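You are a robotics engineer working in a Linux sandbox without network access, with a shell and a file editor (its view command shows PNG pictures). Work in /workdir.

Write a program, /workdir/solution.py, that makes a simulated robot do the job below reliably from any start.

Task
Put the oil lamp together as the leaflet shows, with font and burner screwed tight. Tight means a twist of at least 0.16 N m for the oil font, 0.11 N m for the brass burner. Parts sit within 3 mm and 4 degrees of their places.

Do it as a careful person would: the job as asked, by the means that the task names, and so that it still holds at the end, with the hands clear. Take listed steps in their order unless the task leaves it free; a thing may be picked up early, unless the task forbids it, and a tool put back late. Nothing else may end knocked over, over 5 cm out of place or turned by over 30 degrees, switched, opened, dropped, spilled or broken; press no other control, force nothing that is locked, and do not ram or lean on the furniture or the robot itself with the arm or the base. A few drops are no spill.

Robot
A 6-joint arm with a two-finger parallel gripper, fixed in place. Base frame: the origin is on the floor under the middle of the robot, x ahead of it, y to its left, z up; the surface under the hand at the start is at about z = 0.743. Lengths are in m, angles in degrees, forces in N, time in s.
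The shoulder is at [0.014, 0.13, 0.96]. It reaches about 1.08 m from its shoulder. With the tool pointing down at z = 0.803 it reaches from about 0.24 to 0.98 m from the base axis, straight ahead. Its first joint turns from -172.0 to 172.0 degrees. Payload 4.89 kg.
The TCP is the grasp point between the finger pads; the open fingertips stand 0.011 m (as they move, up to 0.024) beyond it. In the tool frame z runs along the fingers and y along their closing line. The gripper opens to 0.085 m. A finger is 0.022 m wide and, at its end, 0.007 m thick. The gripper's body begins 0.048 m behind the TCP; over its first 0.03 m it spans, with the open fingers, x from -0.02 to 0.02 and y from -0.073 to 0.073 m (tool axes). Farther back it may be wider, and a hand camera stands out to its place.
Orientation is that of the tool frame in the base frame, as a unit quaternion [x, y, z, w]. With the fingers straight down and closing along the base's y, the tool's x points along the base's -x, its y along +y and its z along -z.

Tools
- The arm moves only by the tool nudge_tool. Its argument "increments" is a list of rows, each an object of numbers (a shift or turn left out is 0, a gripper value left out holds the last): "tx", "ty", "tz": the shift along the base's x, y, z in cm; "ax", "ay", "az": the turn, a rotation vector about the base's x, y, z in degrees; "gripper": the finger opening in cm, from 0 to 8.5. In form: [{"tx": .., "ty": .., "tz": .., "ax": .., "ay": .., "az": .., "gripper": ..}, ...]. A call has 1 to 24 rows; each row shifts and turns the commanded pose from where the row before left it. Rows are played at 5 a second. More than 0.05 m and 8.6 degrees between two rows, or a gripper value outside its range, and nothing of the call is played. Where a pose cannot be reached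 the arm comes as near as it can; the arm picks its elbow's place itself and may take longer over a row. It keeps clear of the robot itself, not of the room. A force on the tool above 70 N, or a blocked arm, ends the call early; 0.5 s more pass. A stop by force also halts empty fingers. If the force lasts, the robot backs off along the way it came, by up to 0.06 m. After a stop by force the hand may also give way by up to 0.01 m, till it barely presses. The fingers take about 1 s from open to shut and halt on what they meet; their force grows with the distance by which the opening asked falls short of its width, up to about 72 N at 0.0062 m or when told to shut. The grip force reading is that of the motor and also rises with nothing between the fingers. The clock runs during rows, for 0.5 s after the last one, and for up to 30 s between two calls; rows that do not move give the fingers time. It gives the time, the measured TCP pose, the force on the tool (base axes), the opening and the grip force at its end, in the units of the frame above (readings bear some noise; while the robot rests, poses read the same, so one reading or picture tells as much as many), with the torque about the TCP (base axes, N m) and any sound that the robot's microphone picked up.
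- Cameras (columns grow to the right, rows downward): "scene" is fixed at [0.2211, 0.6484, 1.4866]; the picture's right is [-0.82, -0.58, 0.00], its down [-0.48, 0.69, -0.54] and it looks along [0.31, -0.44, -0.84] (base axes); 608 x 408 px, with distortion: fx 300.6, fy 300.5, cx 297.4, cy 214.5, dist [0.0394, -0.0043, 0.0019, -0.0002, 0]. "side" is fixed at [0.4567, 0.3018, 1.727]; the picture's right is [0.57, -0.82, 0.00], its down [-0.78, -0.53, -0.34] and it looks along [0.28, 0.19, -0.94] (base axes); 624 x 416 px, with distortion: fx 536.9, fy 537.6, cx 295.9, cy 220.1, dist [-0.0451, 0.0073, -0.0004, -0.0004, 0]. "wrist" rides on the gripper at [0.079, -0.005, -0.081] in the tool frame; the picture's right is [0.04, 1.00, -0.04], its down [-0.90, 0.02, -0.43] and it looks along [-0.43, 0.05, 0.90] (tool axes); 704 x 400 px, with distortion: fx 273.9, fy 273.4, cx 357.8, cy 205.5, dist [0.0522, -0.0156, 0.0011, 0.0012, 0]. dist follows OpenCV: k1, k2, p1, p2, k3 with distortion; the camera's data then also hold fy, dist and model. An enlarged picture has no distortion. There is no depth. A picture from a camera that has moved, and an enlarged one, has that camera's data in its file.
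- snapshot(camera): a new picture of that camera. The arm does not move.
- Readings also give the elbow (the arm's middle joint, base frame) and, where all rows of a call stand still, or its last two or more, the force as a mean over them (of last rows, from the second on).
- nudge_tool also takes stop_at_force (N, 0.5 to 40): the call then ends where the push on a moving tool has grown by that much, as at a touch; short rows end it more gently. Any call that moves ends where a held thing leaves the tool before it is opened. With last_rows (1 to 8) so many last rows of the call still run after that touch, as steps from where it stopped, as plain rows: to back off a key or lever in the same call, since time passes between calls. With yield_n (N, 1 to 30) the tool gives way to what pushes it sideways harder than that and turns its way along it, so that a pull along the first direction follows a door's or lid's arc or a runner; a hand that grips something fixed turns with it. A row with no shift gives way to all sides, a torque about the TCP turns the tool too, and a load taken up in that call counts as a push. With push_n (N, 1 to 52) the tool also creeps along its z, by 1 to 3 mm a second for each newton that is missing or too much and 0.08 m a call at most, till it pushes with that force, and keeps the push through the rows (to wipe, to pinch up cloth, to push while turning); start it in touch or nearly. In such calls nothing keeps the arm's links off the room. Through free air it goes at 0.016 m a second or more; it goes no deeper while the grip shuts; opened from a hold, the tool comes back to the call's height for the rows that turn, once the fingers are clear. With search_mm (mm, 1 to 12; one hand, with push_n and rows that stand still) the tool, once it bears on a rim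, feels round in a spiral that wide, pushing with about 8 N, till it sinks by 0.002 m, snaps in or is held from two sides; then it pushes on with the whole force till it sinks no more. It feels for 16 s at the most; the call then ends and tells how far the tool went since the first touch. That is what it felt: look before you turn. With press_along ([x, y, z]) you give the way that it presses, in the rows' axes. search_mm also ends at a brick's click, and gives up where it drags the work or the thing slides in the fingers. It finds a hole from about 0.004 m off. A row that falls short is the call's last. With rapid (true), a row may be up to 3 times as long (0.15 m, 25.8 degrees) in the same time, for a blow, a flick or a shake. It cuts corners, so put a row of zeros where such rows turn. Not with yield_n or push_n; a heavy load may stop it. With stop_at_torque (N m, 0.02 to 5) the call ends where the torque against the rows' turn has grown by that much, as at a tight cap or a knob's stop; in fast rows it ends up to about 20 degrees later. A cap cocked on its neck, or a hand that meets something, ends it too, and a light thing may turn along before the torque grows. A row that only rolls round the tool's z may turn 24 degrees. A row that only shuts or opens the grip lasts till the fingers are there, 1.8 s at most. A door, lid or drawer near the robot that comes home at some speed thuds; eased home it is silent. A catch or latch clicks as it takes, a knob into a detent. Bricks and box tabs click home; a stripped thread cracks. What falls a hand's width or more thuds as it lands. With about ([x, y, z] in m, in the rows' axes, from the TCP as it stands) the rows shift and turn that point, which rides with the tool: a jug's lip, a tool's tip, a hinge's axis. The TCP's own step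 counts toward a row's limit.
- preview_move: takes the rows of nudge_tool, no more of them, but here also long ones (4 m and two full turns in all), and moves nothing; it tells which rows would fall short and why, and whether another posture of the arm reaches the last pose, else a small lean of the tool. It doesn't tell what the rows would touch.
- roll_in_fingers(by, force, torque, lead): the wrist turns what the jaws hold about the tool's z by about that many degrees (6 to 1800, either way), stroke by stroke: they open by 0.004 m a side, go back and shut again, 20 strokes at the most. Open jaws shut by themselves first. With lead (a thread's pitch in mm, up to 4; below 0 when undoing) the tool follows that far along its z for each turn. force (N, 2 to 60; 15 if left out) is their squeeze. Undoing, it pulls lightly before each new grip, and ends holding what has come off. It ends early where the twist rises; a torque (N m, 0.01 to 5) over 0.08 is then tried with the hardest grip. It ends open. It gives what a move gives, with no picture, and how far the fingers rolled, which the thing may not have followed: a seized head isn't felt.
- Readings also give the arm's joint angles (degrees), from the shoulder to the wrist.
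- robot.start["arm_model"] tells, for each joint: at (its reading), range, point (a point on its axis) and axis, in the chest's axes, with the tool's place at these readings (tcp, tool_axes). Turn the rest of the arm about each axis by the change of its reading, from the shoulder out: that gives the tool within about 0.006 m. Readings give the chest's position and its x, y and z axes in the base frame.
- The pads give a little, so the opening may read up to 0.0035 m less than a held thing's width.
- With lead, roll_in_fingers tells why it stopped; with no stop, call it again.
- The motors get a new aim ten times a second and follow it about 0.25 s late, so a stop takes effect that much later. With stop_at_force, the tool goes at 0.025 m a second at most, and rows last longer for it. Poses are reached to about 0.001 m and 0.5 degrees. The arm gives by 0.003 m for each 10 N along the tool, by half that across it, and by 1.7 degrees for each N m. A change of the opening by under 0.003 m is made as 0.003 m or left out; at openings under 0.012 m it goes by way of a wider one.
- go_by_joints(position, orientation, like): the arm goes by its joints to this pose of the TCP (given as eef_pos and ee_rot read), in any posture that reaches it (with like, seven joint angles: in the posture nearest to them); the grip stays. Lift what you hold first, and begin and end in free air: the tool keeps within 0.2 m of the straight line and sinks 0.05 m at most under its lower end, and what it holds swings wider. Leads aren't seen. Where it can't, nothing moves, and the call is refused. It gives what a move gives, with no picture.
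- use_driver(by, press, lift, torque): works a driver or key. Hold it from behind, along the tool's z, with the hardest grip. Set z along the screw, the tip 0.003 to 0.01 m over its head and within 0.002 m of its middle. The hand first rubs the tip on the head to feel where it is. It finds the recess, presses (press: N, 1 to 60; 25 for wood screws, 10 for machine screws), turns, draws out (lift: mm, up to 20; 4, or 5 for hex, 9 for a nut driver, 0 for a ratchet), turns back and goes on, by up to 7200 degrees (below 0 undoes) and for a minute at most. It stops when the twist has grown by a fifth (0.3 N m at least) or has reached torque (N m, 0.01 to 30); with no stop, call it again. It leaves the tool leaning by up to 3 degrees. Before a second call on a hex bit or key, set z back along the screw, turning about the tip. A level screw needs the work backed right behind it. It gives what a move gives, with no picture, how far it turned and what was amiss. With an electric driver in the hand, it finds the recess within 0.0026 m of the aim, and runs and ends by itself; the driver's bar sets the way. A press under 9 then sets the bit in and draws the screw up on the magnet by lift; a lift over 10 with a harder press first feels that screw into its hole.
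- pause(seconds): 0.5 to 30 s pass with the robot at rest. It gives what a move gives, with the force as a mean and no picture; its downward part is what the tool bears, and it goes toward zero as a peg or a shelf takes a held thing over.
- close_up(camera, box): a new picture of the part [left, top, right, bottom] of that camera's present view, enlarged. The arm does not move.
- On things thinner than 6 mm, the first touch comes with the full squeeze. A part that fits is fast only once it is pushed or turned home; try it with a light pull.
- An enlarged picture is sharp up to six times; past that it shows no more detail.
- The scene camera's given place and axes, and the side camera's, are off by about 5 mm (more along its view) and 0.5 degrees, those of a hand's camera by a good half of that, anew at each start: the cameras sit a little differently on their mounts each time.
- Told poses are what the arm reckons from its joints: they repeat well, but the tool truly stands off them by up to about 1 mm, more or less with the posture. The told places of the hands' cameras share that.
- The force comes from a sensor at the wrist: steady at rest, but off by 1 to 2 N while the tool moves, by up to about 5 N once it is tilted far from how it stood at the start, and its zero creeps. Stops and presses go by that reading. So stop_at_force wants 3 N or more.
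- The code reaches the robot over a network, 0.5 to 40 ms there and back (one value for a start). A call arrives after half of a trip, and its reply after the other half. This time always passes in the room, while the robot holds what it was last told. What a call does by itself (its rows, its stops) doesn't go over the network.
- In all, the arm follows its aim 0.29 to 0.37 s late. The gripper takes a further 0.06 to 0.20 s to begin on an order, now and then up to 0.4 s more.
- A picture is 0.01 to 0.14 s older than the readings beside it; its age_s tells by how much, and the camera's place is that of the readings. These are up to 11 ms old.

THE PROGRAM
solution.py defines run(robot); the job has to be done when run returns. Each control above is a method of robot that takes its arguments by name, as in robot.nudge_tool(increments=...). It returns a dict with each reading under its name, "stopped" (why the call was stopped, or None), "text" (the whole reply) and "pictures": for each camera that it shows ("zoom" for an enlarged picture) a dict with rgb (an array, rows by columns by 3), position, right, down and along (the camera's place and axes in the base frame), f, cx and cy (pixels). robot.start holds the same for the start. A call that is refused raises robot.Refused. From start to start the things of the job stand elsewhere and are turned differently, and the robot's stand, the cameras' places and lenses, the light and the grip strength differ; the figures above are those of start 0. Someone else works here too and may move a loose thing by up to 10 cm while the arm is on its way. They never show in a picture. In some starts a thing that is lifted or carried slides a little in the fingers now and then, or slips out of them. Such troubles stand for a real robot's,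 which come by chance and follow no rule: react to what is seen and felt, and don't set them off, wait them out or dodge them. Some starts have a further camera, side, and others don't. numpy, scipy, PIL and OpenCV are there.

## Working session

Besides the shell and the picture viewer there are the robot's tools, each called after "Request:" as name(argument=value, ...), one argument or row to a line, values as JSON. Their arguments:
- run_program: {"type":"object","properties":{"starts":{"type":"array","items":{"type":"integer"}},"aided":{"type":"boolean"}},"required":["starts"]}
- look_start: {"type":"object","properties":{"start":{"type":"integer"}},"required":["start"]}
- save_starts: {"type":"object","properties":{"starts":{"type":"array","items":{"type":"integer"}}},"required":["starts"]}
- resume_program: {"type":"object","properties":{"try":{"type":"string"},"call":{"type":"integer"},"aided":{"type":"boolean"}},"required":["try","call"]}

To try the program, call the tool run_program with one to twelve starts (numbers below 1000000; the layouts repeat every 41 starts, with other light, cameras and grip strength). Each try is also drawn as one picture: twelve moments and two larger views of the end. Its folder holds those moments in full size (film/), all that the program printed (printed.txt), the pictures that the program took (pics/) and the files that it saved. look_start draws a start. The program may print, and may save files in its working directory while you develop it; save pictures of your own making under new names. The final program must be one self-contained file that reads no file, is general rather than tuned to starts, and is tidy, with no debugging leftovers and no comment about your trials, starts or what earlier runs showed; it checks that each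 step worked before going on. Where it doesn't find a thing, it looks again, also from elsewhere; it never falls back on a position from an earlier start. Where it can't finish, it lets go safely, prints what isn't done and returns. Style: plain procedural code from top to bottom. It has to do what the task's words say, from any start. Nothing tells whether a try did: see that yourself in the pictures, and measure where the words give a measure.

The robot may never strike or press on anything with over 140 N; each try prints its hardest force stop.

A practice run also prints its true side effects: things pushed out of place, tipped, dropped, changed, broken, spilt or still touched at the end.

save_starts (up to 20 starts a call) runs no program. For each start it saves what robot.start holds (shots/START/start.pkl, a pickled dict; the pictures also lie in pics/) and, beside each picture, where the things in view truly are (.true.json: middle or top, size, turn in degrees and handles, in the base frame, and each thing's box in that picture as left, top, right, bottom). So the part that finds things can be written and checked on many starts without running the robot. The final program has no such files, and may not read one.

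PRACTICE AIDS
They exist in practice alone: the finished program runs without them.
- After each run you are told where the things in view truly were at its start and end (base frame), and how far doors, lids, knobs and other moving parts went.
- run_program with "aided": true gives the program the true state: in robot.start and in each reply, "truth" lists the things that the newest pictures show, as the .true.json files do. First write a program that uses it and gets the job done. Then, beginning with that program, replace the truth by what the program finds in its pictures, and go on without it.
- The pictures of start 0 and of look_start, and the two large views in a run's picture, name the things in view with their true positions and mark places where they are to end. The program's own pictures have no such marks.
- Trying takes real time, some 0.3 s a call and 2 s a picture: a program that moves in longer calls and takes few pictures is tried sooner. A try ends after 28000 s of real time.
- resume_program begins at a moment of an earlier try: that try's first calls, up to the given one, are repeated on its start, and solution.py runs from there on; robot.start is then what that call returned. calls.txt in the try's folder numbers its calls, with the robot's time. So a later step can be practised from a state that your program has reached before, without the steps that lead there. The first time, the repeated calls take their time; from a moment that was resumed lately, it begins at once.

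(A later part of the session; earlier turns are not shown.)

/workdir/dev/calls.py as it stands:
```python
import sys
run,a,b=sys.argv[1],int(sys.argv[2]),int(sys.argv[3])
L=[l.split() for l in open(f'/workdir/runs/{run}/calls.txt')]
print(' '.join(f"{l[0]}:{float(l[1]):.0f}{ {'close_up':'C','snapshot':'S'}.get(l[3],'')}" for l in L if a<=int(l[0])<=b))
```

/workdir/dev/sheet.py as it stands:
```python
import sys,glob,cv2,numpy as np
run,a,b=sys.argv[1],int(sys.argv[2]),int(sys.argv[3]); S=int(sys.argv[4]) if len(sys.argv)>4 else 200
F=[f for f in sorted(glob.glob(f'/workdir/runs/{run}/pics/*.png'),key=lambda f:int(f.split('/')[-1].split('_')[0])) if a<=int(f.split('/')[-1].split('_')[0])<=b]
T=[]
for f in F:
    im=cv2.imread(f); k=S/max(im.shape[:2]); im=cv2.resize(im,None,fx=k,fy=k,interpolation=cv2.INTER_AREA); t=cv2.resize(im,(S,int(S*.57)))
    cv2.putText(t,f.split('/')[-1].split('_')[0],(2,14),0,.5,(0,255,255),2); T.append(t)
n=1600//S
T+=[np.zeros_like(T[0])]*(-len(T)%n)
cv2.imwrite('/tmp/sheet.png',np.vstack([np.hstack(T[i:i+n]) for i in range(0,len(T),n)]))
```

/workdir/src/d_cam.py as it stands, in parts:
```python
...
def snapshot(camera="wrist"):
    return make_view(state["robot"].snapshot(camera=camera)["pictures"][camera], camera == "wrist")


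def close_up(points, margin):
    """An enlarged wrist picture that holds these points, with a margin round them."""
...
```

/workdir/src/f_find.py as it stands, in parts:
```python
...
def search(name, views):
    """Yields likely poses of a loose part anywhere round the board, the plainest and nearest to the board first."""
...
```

View /tmp/a.png

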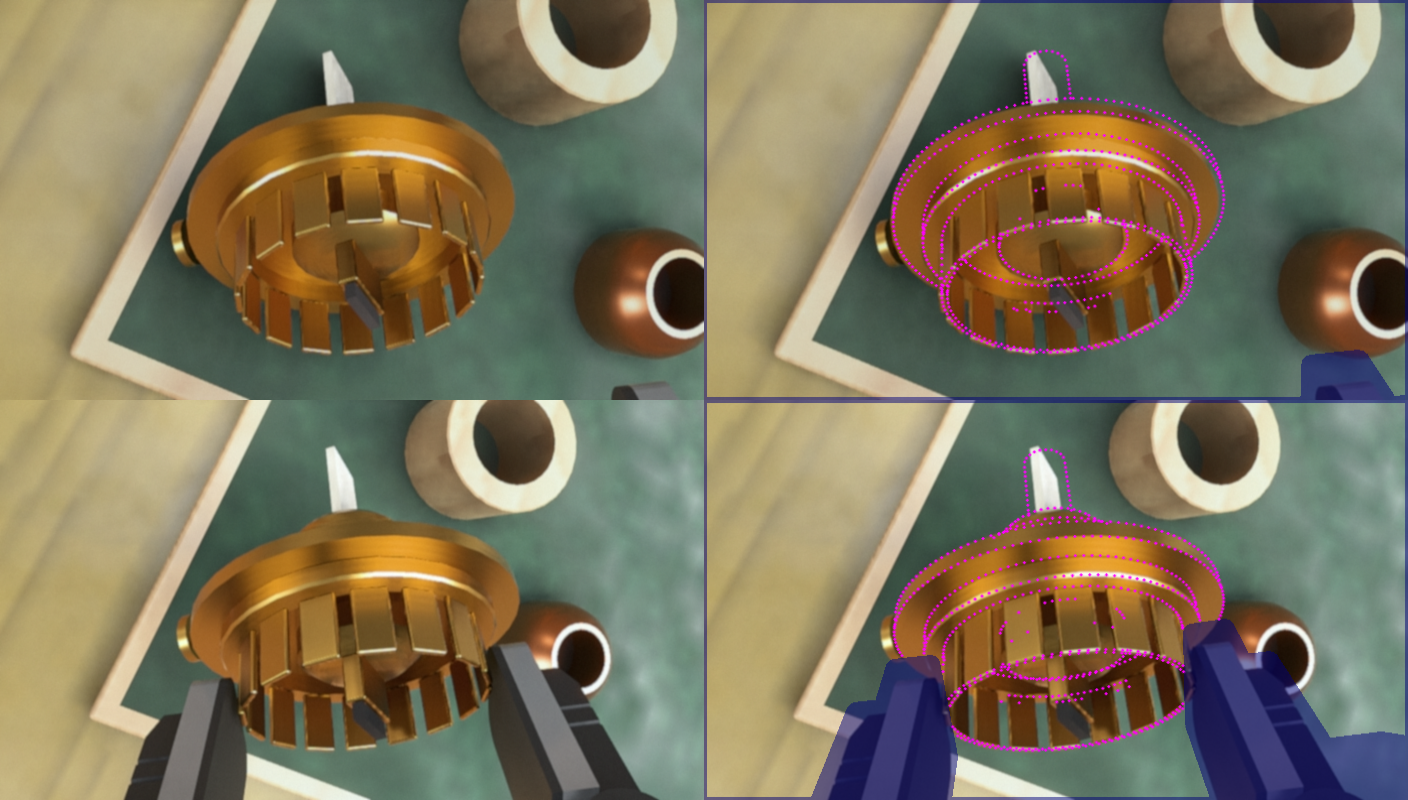

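```bash
cd /workdir; cat > /tmp/d.py <<'E'
import glob,re
import numpy as np
v=lambda k,l: np.array(re.search(k+r'\[(.*?)\]',l).group(1).split(),float)
for f in sorted(glob.glob('/workdir/runs/0[123]*/log.txt')):
    if int(f.split('/')[-2][:3])<15: continue
    L=open(f).read().split('\n'); name=None; pit=''
    for i,l in enumerate(L):
        if l.startswith('plan'): name=l.split()[1]; m=re.search(r'pitch \d+',l); pit=m.group(0) if m else 'stage'
        if l.startswith('MISHAP') and 'left the tool' in l:
            p=v(' p',L[i-1]); g=re.search(r' w.*? g([\d.]+)',[m for m in L[:i-1] if m.startswith('    ')][-1]).group(0)
            nxt=[]
            for m in L[i:]:
                if m.startswith('plan'): break
                if m.startswith('locate '+name): nxt.append(m)
            q=v('',nxt[-1]) if nxt else p*np.nan
            print(f.split('/')[-2],name,pit,g,re.search(r'row \d+',l).group(0),'of',L[i-1].split()[0],'fall %.0f'%((p-q)[2]*1e3),'dist %.0f'%(np.hypot(*(p-q)[:2])*1e3),nxt[-1].split()[2] if nxt else '',re.search(r'tilt \S+',nxt[-1]).group(0) if nxt else '')
E
python3 /tmp/d.py
cat > solution.py <<'E'
def run(robot):
    print(robot.start['text'])
    for _ in range(3):
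        robot.snapshot(camera='scene'); robot.snapshot(camera='wrist')
        print(robot.pause(seconds=.5)['text'][-200:])
E
```

```text
015_start1 font pitch 0  w0.0378 g80.5 row 6 of 7 fall 80 dist 1 0.66 tilt 0.4
015_start4 font pitch 0  w0.0376 g59.4 row 7 of 7 fall 81 dist 1 0.74 tilt 0.2
016_start7 burner pitch 50  w0.0512 g67.7 row 7 of 7 fall 66 dist 10 0.52 tilt 53.0
017_start10 font pitch 0  w0.0367 g49.8 row 5 of 12 fall 108 dist 62 0.56 tilt 0.4
017_start15 burner pitch 0  w0.0517 g39.3 row 7 of 7 fall 87 dist 23 0.54 tilt 52.9
017_start15 shade pitch 26  w0.0027 g35.5 row 5 of 21 fall 198 dist 28 0.65 tilt 0.1
017_start28 dome stage  w0.0308 g46.1 row 7 of 7 fall 57 dist 38 0.68 tilt 179.4
018_start28 burner pitch 40  w0.0500 g43.7 row 7 of 7 fall 63 dist 20 0.58 tilt 56.8
018_start28 chimney pitch 0  w0.0360 g45.7 row 7 of 7 fall 91 dist 1 0.43 tilt 0.1
019_start66 chimney pitch 80  w0.0352 g49.3 row 4 of 24 fall 121 dist 33 0.3 tilt 95.5
020_start126 font pitch 0  w0.0359 g30.3 row 7 of 21 fall 106 dist 46 0.57 tilt 50.0
020_start52 font pitch 0  w0.0491 g0.0 row 2 of 2 fall 53 dist 1 0.54 tilt 0.5
027_start527175 burner pitch 60  w0.0480 g75.9 row 9 of 24 fall 144 dist 118 0.59 tilt 115.8
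027_start527175 shade pitch 26  w0.0033 g76.2 row 7 of 7 fall 77 dist 39 0.69 tilt 0.1
033_start260548 font pitch 0  w0.0376 g86.3 row 6 of 7 fall 81 dist 1 0.72 tilt 0.1
034_start428733 foot pitch 0  w0.0348 g62.1 row 3 of 6 fall 63 dist 38 0.56 tilt 0.2
034_start428733 shade pitch 26  w0.0024 g56.0 row 6 of 7 fall 79 dist 48 0.62 tilt 0.1
034_start647151 burner pitch 50  w0.0508 g76.4 row 5 of 18 fall 164 dist 17 0.54 tilt 53.0
```

Request:
resume_program(
  try="038_start786817",
  call=225,
)

```text
start 786817: the program ran to its end; ended at 642 s after 9 calls; force stops 0; side effects: oil burner on the floor; picture: runs/040_start786817/film.png
truly, at the start (base frame, m): lamp foot middle [0.611, 0.54, 0.775], turned 82.0 degrees; copper flame dome middle [0.791, 0.531, 0.764], turned 111.0 degrees; glass chimney middle [0.659, 0.626, 0.813], turned 132.0 degrees; tulip shade middle [0.619, 0.806, 0.789], turned 75.0 degrees; oil font middle [0.441, 0.606, 0.778], turned -50.0 degrees; brass burner middle [0.715, 0.47, 0.783], turned -13.0 degrees
truly, at the end (base frame, m): lamp foot middle [0.572, 0.651, 0.775], turned 91.0 degrees; copper flame dome middle [0.791, 0.531, 0.764], turned 111.0 degrees; glass chimney middle [0.66, 0.627, 0.813], turned 131.0 degrees; tulip shade middle [0.619, 0.806, 0.789], turned 75.0 degrees; oil font middle [0.572, 0.651, 0.82], turned 9.0 degrees; brass burner middle [0.649, -0.003, 0.562], turned -18.0 degrees; lamp parts board middle [0.661, 0.652, 0.765], turned -40.0 degrees; oil lamp leaflet middle [0.73, 1.0, 0.877], turned -40.0 degrees
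time_s: 638.4
eef_pos: [0.5691, 0.646, 0.9413]
ee_rot: [-0.382, 0.887, 0.108, 0.235]
ft_force: [-0.8, -0.1, -1.6]
wrist_torque: [0.05, -0.16, -0.07]
width: 0.0344
finger_force: 1.1
joint angles: [41.4, 38.0, 0.0, 81.7, 149.5, 86.7, -4.3]
elbow: [0.252, 0.1781, 1.295]
joints allow a turn about the tool's z of: [180.0, -170.0]
chest position: [0.0004, -0.0001, 0.9599]
chest axes: [[1.0, -0.0002, -0.0001], [0.0002, 1.0, 0.0001], [0.0001, -0.0001, 1.0]]
stopped in row 18: the held thing left the tool; the commanded pose is now the measured one
orce: 65.8
joint angles: [41.4, 38.0, 0.0, 81.7, 149.6, 86.6, -4.4]
elbow: [0.252, 0.1781, 1.295]
chest position: [0.0002, -0.0, 0.9599]
chest axes: [[1.0, 0.0, 0.0], [0.0, 1.0, 0.0], [0.0, 0.0, 1.0]]
orce: 65.9
joint angles: [41.4, 38.0, 0.0, 81.7, 149.6, 86.6, -4.4]
elbow: [0.252, 0.1781, 1.295]
chest position: [0.0002, -0.0, 0.9599]
chest axes: [[1.0, 0.0, 0.0], [0.0, 1.0, 0.0], [0.0, 0.0, 1.0]]
orce: 65.3
joint angles: [41.4, 38.0, 0.0, 81.7, 149.6, 86.6, -4.4]
elbow: [0.252, 0.1781, 1.295]
chest position: [0.0002, -0.0, 0.9599]
chest axes: [[1.0, 0.0, 0.0], [0.0, 1.0, 0.0], [0.0, 0.0, 1.0]]
```

```bash
cd /workdir; cp dev/final_038.py solution.py; python3 - <<'E'
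import cv2,glob,numpy as np
F=sorted(glob.glob('/workdir/runs/039_start786817/pics/*.png')); print(F)
I=[cv2.resize(cv2.imread(f),(640,400)) for f in F[-6:-2]]
cv2.imwrite('/tmp/a.png',np.vstack([np.hstack(I[:2]),np.hstack(I[2:])]))
E
```

```text
[]Traceback (most recent call last):
  File "<stdin>", line 4, in <module>
    return _nx.concatenate(arrs, 1, dtype=dtype, casting=casting)
           ~~~~~~~~~~~~~~~^^^^^^^^^^^^^^^^^^^^^^^^^^^^^^^^^^^^^^^
ValueError: need at least one array to concatenate
```

View /tmp/a.png

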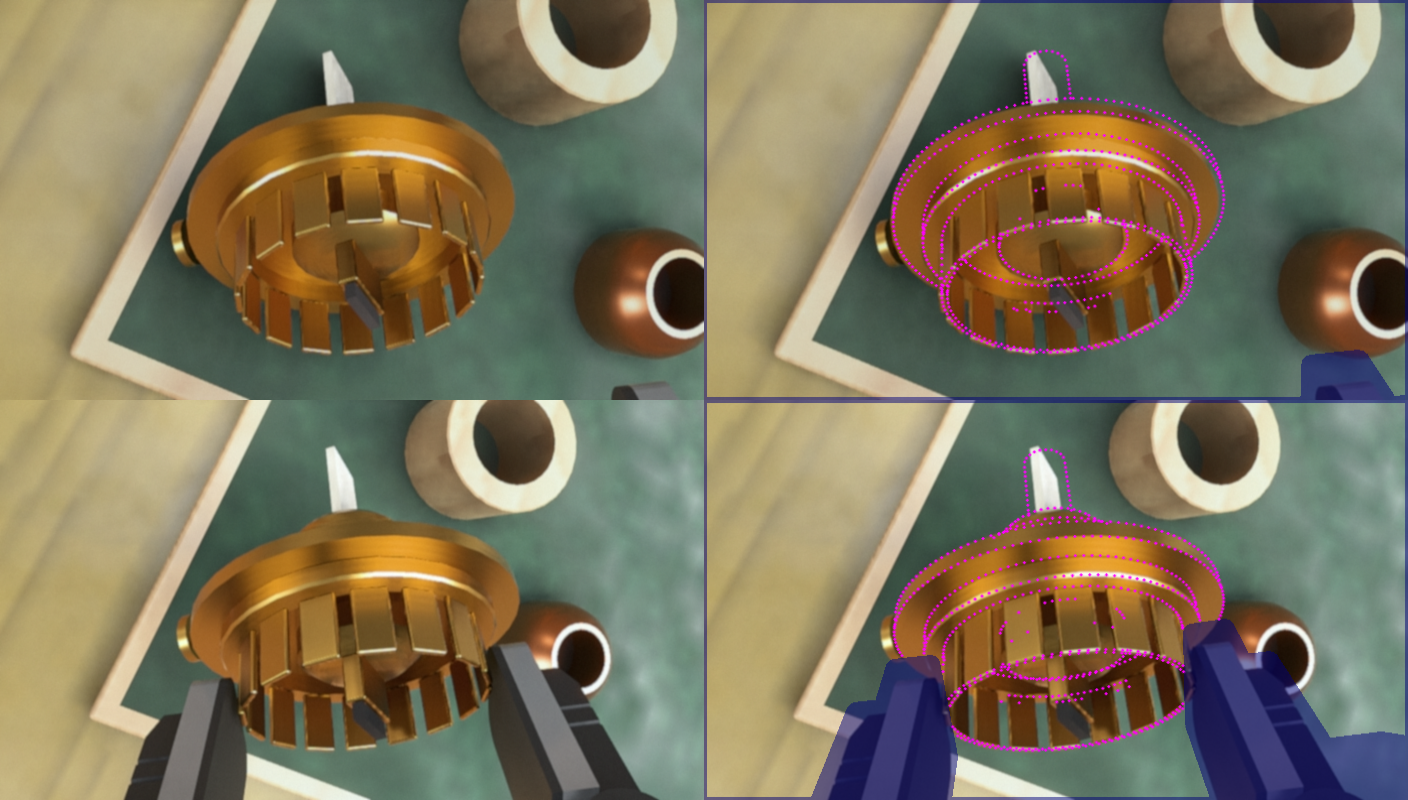

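```bash
cd /workdir; ls -d runs/039* runs/04*; python3 - <<'E'
import cv2,glob,numpy as np
F=sorted(glob.glob('/workdir/runs/040_start786817/pics/*.png')); print([f.split('/')[-1] for f in F])
I=[cv2.resize(cv2.imread(f),(520,330)) for f in F[-6:]]
cv2.imwrite('/tmp/a.png',np.vstack([np.hstack(I[0::2]),np.hstack(I[1::2])]))
E
```

```text
runs/040_start786817
['259_scene.png', '260_wrist.png', '262_scene.png', '263_wrist.png', '265_scene.png', '266_wrist.png']ls: cannot access 'runs/039*': No such file or directory
```

View /tmp/a.png

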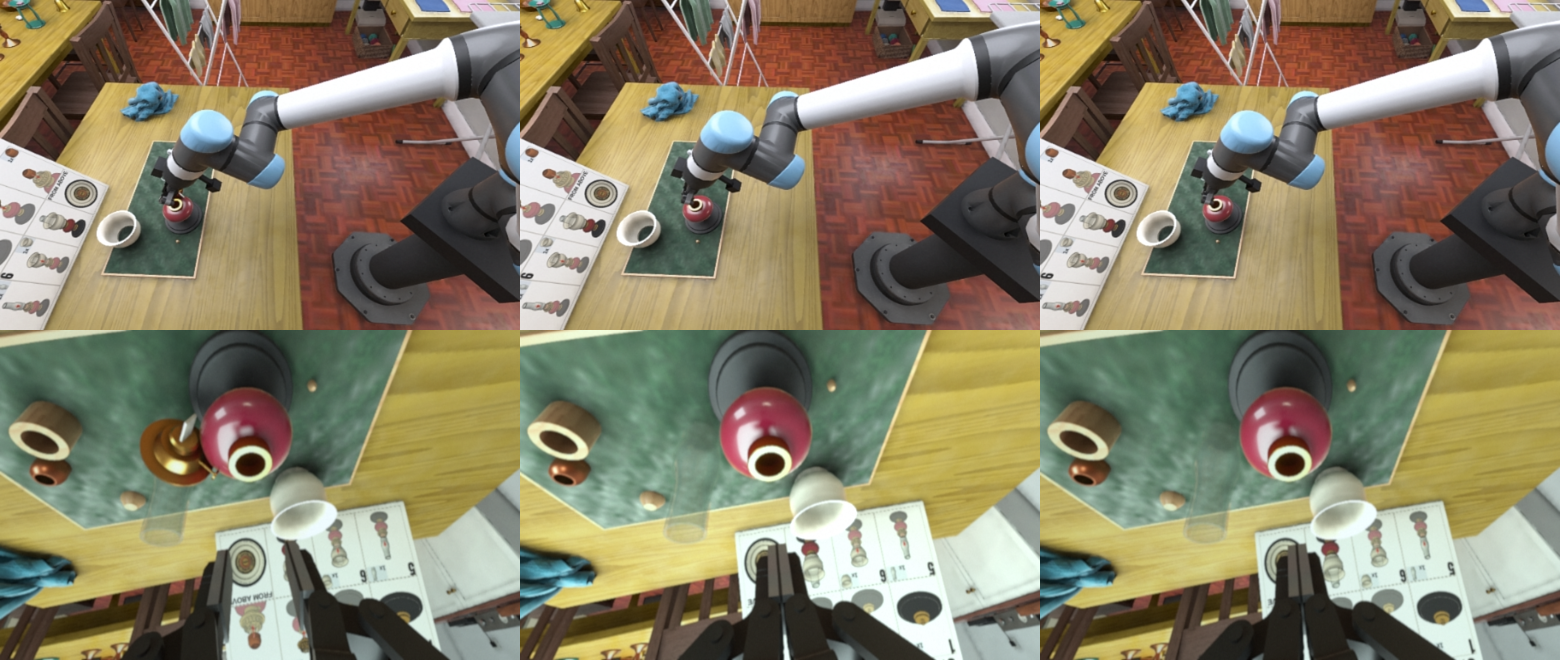

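```bash
cd /workdir; cat > solution.py <<'E'
import numpy as np
def show(t,r): print(t,r['eef_pos'],r['ft_force'],r['wrist_torque'],r['width'],r['finger_force'],r['stopped']); return r
def run(robot):
    r=show('start',robot.start); z0=r['eef_pos'][2]
    for d in 0,1.5,2.5,3.5,4.5,5.5:
        for _ in range(2): r=robot.nudge_tool(increments=[{'tz':(z0-d/1000-r['eef_pos'][2])*100},{},{}])
        show('at %.1f'%((z0-r['eef_pos'][2])*1000),r)
        s=show(' shut',robot.nudge_tool(increments=[{'gripper':0},{}]))
        robot.close_up(camera='wrist',box=[230,150,480,330])
        r=robot.nudge_tool(increments=[{'gripper':6.5},{}])
        if s['stopped'] or s['ft_force'][2]>6: break
    robot.nudge_tool(increments=[{'tz':1}]*5)
E
```

```text
(no output)
```

Request:
resume_program(
  try="038_start786817",
  call=160,
)

```text
start 786817: the program ran to its end; ended at 490 s after 31 calls; force stops 0; side effects: none; picture: runs/041_start786817/film.png
truly, at the start (base frame, m): lamp foot middle [0.611, 0.54, 0.775], turned 82.0 degrees; copper flame dome middle [0.791, 0.531, 0.764], turned 111.0 degrees; glass chimney middle [0.659, 0.626, 0.813], turned 132.0 degrees; tulip shade middle [0.619, 0.806, 0.789], turned 75.0 degrees; oil font middle [0.441, 0.606, 0.778], turned -50.0 degrees; brass burner middle [0.715, 0.47, 0.783], turned -13.0 degrees
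truly, at the end (base frame, m): lamp foot middle [0.572, 0.651, 0.775], turned 91.0 degrees; copper flame dome middle [0.791, 0.531, 0.764], turned 111.0 degrees; glass chimney middle [0.659, 0.626, 0.813], turned 132.0 degrees; tulip shade middle [0.619, 0.806, 0.789], turned 75.0 degrees; oil font middle [0.572, 0.651, 0.82], turned 9.0 degrees; brass burner middle [0.671, 0.494, 0.771], turned 113.0 degrees; lamp parts board middle [0.661, 0.652, 0.765], turned -40.0 degrees; small blue t-shirt middle [1.122, 0.504, 0.776], its own corners (two of the hem, then the upper outer ends) [[1.185, 0.457, 0.746], [1.125, 0.497, 0.746], [1.148, 0.611, 0.746], [1.114, 0.41, 0.746]], the middle of its top edge [1.073, 0.576, 0.75], 21% lying open
start [0.7161, 0.4733, 0.8238] [-0.6, 0.4, -1.0] [-0.08, -0.1, -0.02] 0.0672 0.0 None
at 0.0 [0.716, 0.4733, 0.8238] [-0.7, 0.1, -0.8] [-0.03, -0.12, -0.01] 0.0672 0.0 None
 shut [0.7163, 0.473, 0.8239] [-0.5, 0.4, -0.4] [-0.07, -0.08, -0.03] 0.0504 77.3 None
at 0.7 [0.7161, 0.4731, 0.8231] [-0.2, 0.5, -1.0] [-0.08, -0.03, -0.03] 0.0652 0.1 None
 shut [0.7161, 0.4731, 0.8231] [-0.4, 0.8, -1.0] [-0.13, -0.05, -0.02] 0.0 65.9 None
at 2.7 [0.716, 0.473, 0.8211] [-0.8, 0.5, -0.7] [-0.07, -0.11, -0.01] 0.0652 0.1 None
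 shut [0.716, 0.473, 0.8211] [-0.3, 0.6, -0.6] [-0.09, -0.05, -0.02] 0.0 65.7 None
at 4.1 [0.7163, 0.473, 0.8197] [-0.7, 0.8, -0.4] [-0.11, -0.1, -0.01] 0.0647 0.1 None
 shut [0.7163, 0.473, 0.8198] [-0.4, 0.6, -0.5] [-0.08, -0.06, -0.01] 0.0 58.1 None
at 4.9 [0.7162, 0.4729, 0.8189] [-0.6, 0.6, -0.7] [-0.08, -0.09, -0.01] 0.0652 0.1 None
 shut [0.7161, 0.4729, 0.8194] [-0.9, 0.4, -0.7] [-0.05, -0.13, -0.02] 0.0 65.5 None
at 5.4 [0.7162, 0.4729, 0.8184] [-0.3, 0.3, -1.0] [-0.05, -0.03, 0.0] 0.0655 0.1 None
 shut [0.7161, 0.4729, 0.8184] [-0.7, 0.6, -1.0] [-0.08, -0.11, 0.0] 0.0 55.3 None
```

```bash
cd /workdir; cp dev/final_038.py solution.py; python3 - <<'E'
import cv2,glob,numpy as np
d=sorted(glob.glob('/workdir/runs/*'))[-1]; F=sorted(glob.glob(d+'/pics/*.png')); print(d,len(F))
I=[cv2.resize(cv2.imread(f),(520,330)) for f in F[-6:]]; I+=[I[0]*0]*(6-len(I))
cv2.imwrite('/tmp/a.png',np.vstack([np.hstack(I[:3]),np.hstack(I[3:])]))
E
```

```text
/workdir/runs/041_start786817 6
```

View /tmp/a.png

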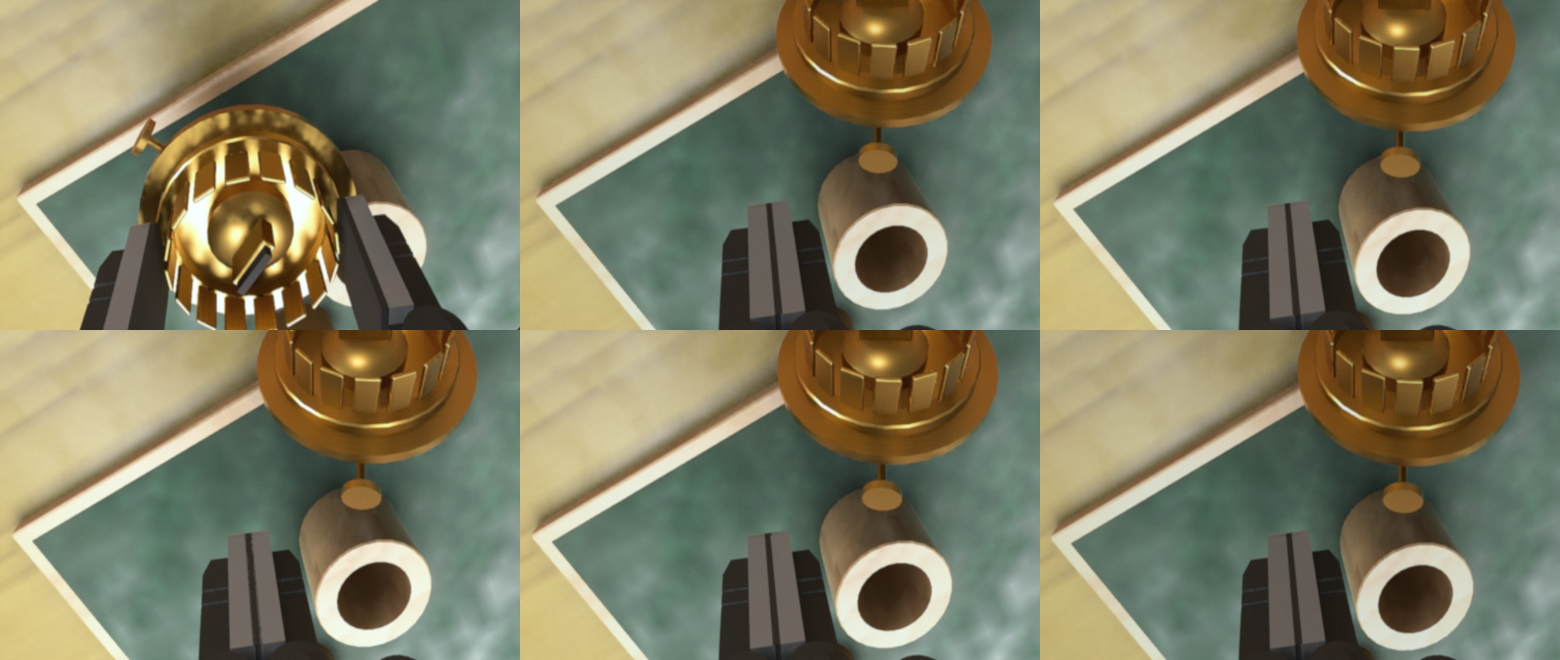

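```bash
cd /workdir; cp runs/041_start786817/solution.py solution.py; sed -i 's/for d in 0,1.5,2.5,3.5,4.5,5.5/for d in 0,2,3.2,4.2,5.2,6.2/; s/.gripper.:6.5/"gripper":6.7/' solution.py; cat solution.py | head -12
```

```text
import numpy as np
def show(t,r): print(t,r['eef_pos'],r['ft_force'],r['wrist_torque'],r['width'],r['finger_force'],r['stopped']); return r
def run(robot):
    r=show('start',robot.start); z0=r['eef_pos'][2]
    for d in 0,2,3.2,4.2,5.2,6.2:
        for _ in range(2): r=robot.nudge_tool(increments=[{'tz':(z0-d/1000-r['eef_pos'][2])*100},{},{}])
        show('at %.1f'%((z0-r['eef_pos'][2])*1000),r)
        s=show(' shut',robot.nudge_tool(increments=[{'gripper':0},{}]))
        robot.close_up(camera='wrist',box=[230,150,480,330])
        r=robot.nudge_tool(increments=[{"gripper":6.7},{}])
        if s['stopped'] or s['ft_force'][2]>6: break
    robot.nudge_tool(increments=[{'tz':1}]*5)
```

Request:
resume_program(
  try="035_start786999",
  call=219,
)

```text
start 786999: the program ran to its end; ended at 646 s after 31 calls; force stops 1, the hardest at 79 N; side effects: none; picture: runs/042_start786999/film.png
truly, at the start (base frame, m): lamp foot middle [0.452, 0.524, 0.78], turned 72.0 degrees; copper flame dome middle [0.576, 0.431, 0.765], turned -138.0 degrees; glass chimney middle [0.632, 0.564, 0.818], turned 107.0 degrees; tulip shade middle [0.361, 0.74, 0.794], turned -154.0 degrees; oil font middle [0.303, 0.619, 0.789], turned 25.0 degrees; brass burner middle [0.681, 0.399, 0.787], turned -102.0 degrees; lamp parts board middle [0.53, 0.619, 0.769], turned -30.0 degrees
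truly, at the end (base frame, m): lamp foot middle [0.481, 0.577, 0.78], turned 98.0 degrees; copper flame dome middle [0.576, 0.43, 0.765], turned -139.0 degrees; glass chimney middle [0.633, 0.564, 0.818], turned 107.0 degrees; tulip shade middle [0.361, 0.74, 0.794], turned -154.0 degrees; oil font middle [0.481, 0.577, 0.825], turned 145.0 degrees; brass burner middle [0.478, 0.576, 0.863], turned -82.0 degrees; lamp parts board middle [0.53, 0.619, 0.769], turned -30.0 degrees; oil lamp leaflet middle [0.561, 0.94, 0.881], turned -26.0 degrees; jar board middle [0.458, 0.579, 0.557], turned -26.0 degrees
truly, parts that move: brown gift box front wall turns from 90 (shut) to 0 (open) degrees: 0 at the start, 0 to 0 on the way, 0 at the end; brown gift box right front ear turns from 90 (shut) to 0 (open) degrees: -0 at the start, -0 to -0 on the way, -0 at the end; brown gift box right outer wall turns from 90 (shut) to 0 (open) degrees: -0 at the start, -0 to -0 on the way, -0 at the end; brown gift box right inner wall turns from 90 (shut) to 0 (open) degrees: 0 at the start, 0 to 0 on the way, 0 at the end
start [0.4803, 0.5764, 0.9045] [0.2, 0.7, -0.7] [-0.11, 0.04, 0.03] 0.0669 0.1 None
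at -0.1 [0.4803, 0.5764, 0.9046] [0.0, 0.3, -0.6] [-0.06, 0.0, 0.02] 0.0669 0.1 None
 shut [0.4804, 0.5762, 0.9043] [-0.3, 0.8, -0.4] [-0.14, -0.02, 0.02] 0.0507 73.2 None
at 2.4 [0.4805, 0.5764, 0.9021] [0.4, 0.7, -0.8] [-0.12, 0.06, 0.02] 0.0675 0.1 None
 shut [0.4806, 0.5764, 0.9022] [0.1, 0.9, -0.5] [-0.16, 0.05, 0.02] 0.0513 72.9 None
at 3.3 [0.4805, 0.5762, 0.9012] [0.3, 1.1, -0.6] [-0.18, 0.06, 0.03] 0.0672 0.1 None
 shut [0.4805, 0.5762, 0.9016] [0.2, 1.1, -0.4] [-0.21, 0.04, 0.02] 0.0516 71.3 None
at 3.9 [0.4805, 0.5762, 0.9006] [0.8, 1.0, -1.0] [-0.16, 0.11, 0.03] 0.0675 0.1 None
 shut [0.4804, 0.5764, 0.9007] [-0.8, 1.7, 2.3] [-0.71, -0.33, 0.03] 0.0519 71.5 None
at 4.9 [0.4804, 0.5763, 0.8996] [0.8, 1.0, -0.5] [-0.16, 0.12, 0.01] 0.0669 0.1 None
 shut [0.4801, 0.5764, 0.9008] [-0.7, 1.9, 2.7] [-0.59, -0.19, -0.01] 0.0519 71.3 None
at 6.4 [0.4803, 0.5764, 0.8981] [0.9, 0.8, 0.2] [-0.13, 0.13, 0.03] 0.0669 0.1 None
 shut [0.4804, 0.5763, 0.8983] [0.7, 1.1, -0.2] [-0.18, 0.11, 0.02] 0.0528 73.6 None
```

```bash
cd /workdir; cp dev/final_038.py solution.py; python3 - <<'E'
import cv2,glob,numpy as np
d=sorted(glob.glob('/workdir/runs/*'))[-1]; F=sorted(glob.glob(d+'/pics/*.png')); print(d,len(F))
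I=[cv2.resize(cv2.imread(f),(400,260)) for f in F[-6:]]; I+=[I[0]*0]*(6-len(I))
cv2.imwrite('/tmp/a.png',np.vstack([np.hstack(I[:3]),np.hstack(I[3:])]))
E
python3 dev/calls.py 038_start264396 60 430; python3 dev/sheet.py 038_start264396 80 520 160
```

```text
/workdir/runs/042_start786999 6
60:194 61:194C 62:197 63:197C 64:200 65:200C 66:213 67:213C 68:215 69:215C 70:218 71:218C 72:226 73:230 74:230C 75:235 76:236 77:238 78:240 79:241 80:243 81:246 82:246C 83:249 84:249C 85:252 86:252C 87:269 88:269C 89:271 90:271C 91:274 92:274C 93:287 94:287C 95:290 96:290C 97:293 98:293C 99:305 100:305C 101:308 102:308C 103:310 104:310C 105:317 106:317C 107:320 108:320C 109:323 110:323C 111:331 112:331C 113:334 114:334C 115:337 116:337C 117:350 118:352 119:352S 120:355 121:355S 122:357 123:357S 124:360 125:360S 126:362 127:362S 128:364 129:364S 130:380 131:380C 132:382 133:382C 134:385 135:385C 136:395 137:398 138:398C 139:403 140:405 141:406 142:407 143:409 144:411 145:411C 146:417 147:417C 148:420 149:421 150:424 151:425 152:427 153:430 154:430C 155:432 156:432C 157:435 158:435C 159:443 160:447 161:450 162:452 163:457 164:459 165:463 166:464 167:466 168:471 169:473 170:477 171:478 172:480 173:485 174:486 175:491 176:492 177:493 178:494 179:496 180:502 181:503 182:508 183:509 184:510 185:512 186:513 187:514 188:515 189:517 190:518 191:519 192:521 193:523 194:528 195:530 196:530C 197:533 198:533C 199:536 200:536C 201:546 202:549 203:549C 204:555 205:556 206:557 207:558 208:561 209:562 210:564 211:565 212:566 213:570 214:570C 215:573 216:573C 217:576 218:576C 219:587 220:587C 221:589 222:589C 223:592 224:592C 225:599 226:599C 227:602 228:602C 229:604 230:604C 231:612 232:612C 233:615 234:615C 235:618 236:618C 237:631 238:633 239:633S 240:636 241:636S 242:638 243:638S 244:641 245:641S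 246:643 247:643S 248:645 249:645S 250:678 251:678C 252:681 253:681C 254:684 255:684C 256:695 257:698 258:698C 259:704 260:706 261:708 262:708C 263:715 264:716C 265:720 266:723 267:724 268:726 269:729 270:729C 271:732 272:732C 273:735 274:735C 275:744 276:749 277:752 278:753 279:759 280:760 281:764 282:766 283:767 284:773 285:774 286:779 287:780 288:782 289:787 290:788 291:793 292:794 293:795 294:796 295:798 296:804 297:805 298:810 299:811 300:812 301:813 302:815 303:816 304:817 305:822 306:823 307:825 308:826 309:827 310:828 311:830 312:831 313:832 314:834 315:836 316:842 317:843 318:843C 319:846 320:846C 321:848 322:848C 323:863 324:867 325:867C 326:870 327:872 328:873 329:874 330:876 331:878 332:878C 333:883 334:883C 335:886 336:887 337:890 338:892 339:893 340:896 341:898 342:898C 343:901 344:901C 345:904 346:904C 347:911 348:915 349:915C 350:920 351:922 352:924 353:924C 354:929 355:929C 356:932 357:936 358:937 359:939 360:941 361:942C 362:944 363:944C 364:947 365:947C 366:954 367:958 368:958C 369:964 370:966 371:967 372:968 373:970 374:972 375:972C 376:980 377:980C 378:984 379:985 380:986 381:992 382:993 383:995 384:995C 385:1015 386:1018 387:1020 388:1022 389:1023C 390:1025 391:1025C 392:1028 393:1028C 394:1039 395:1041 396:1042 397:1046 398:1046C 399:1048 400:1048C 401:1051 402:1052C 403:1063 404:1063C 405:1066 406:1066C 407:1069 408:1069C 409:1090 410:1090C 411:1093 412:1093C 413:1097 414:1097C 415:1118 416:1118C 417:1121 418:1121C 419:1124 420:1124C 421:1135 422:1135C 423:1138 424:1138C 425:1141 426:1141C
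```

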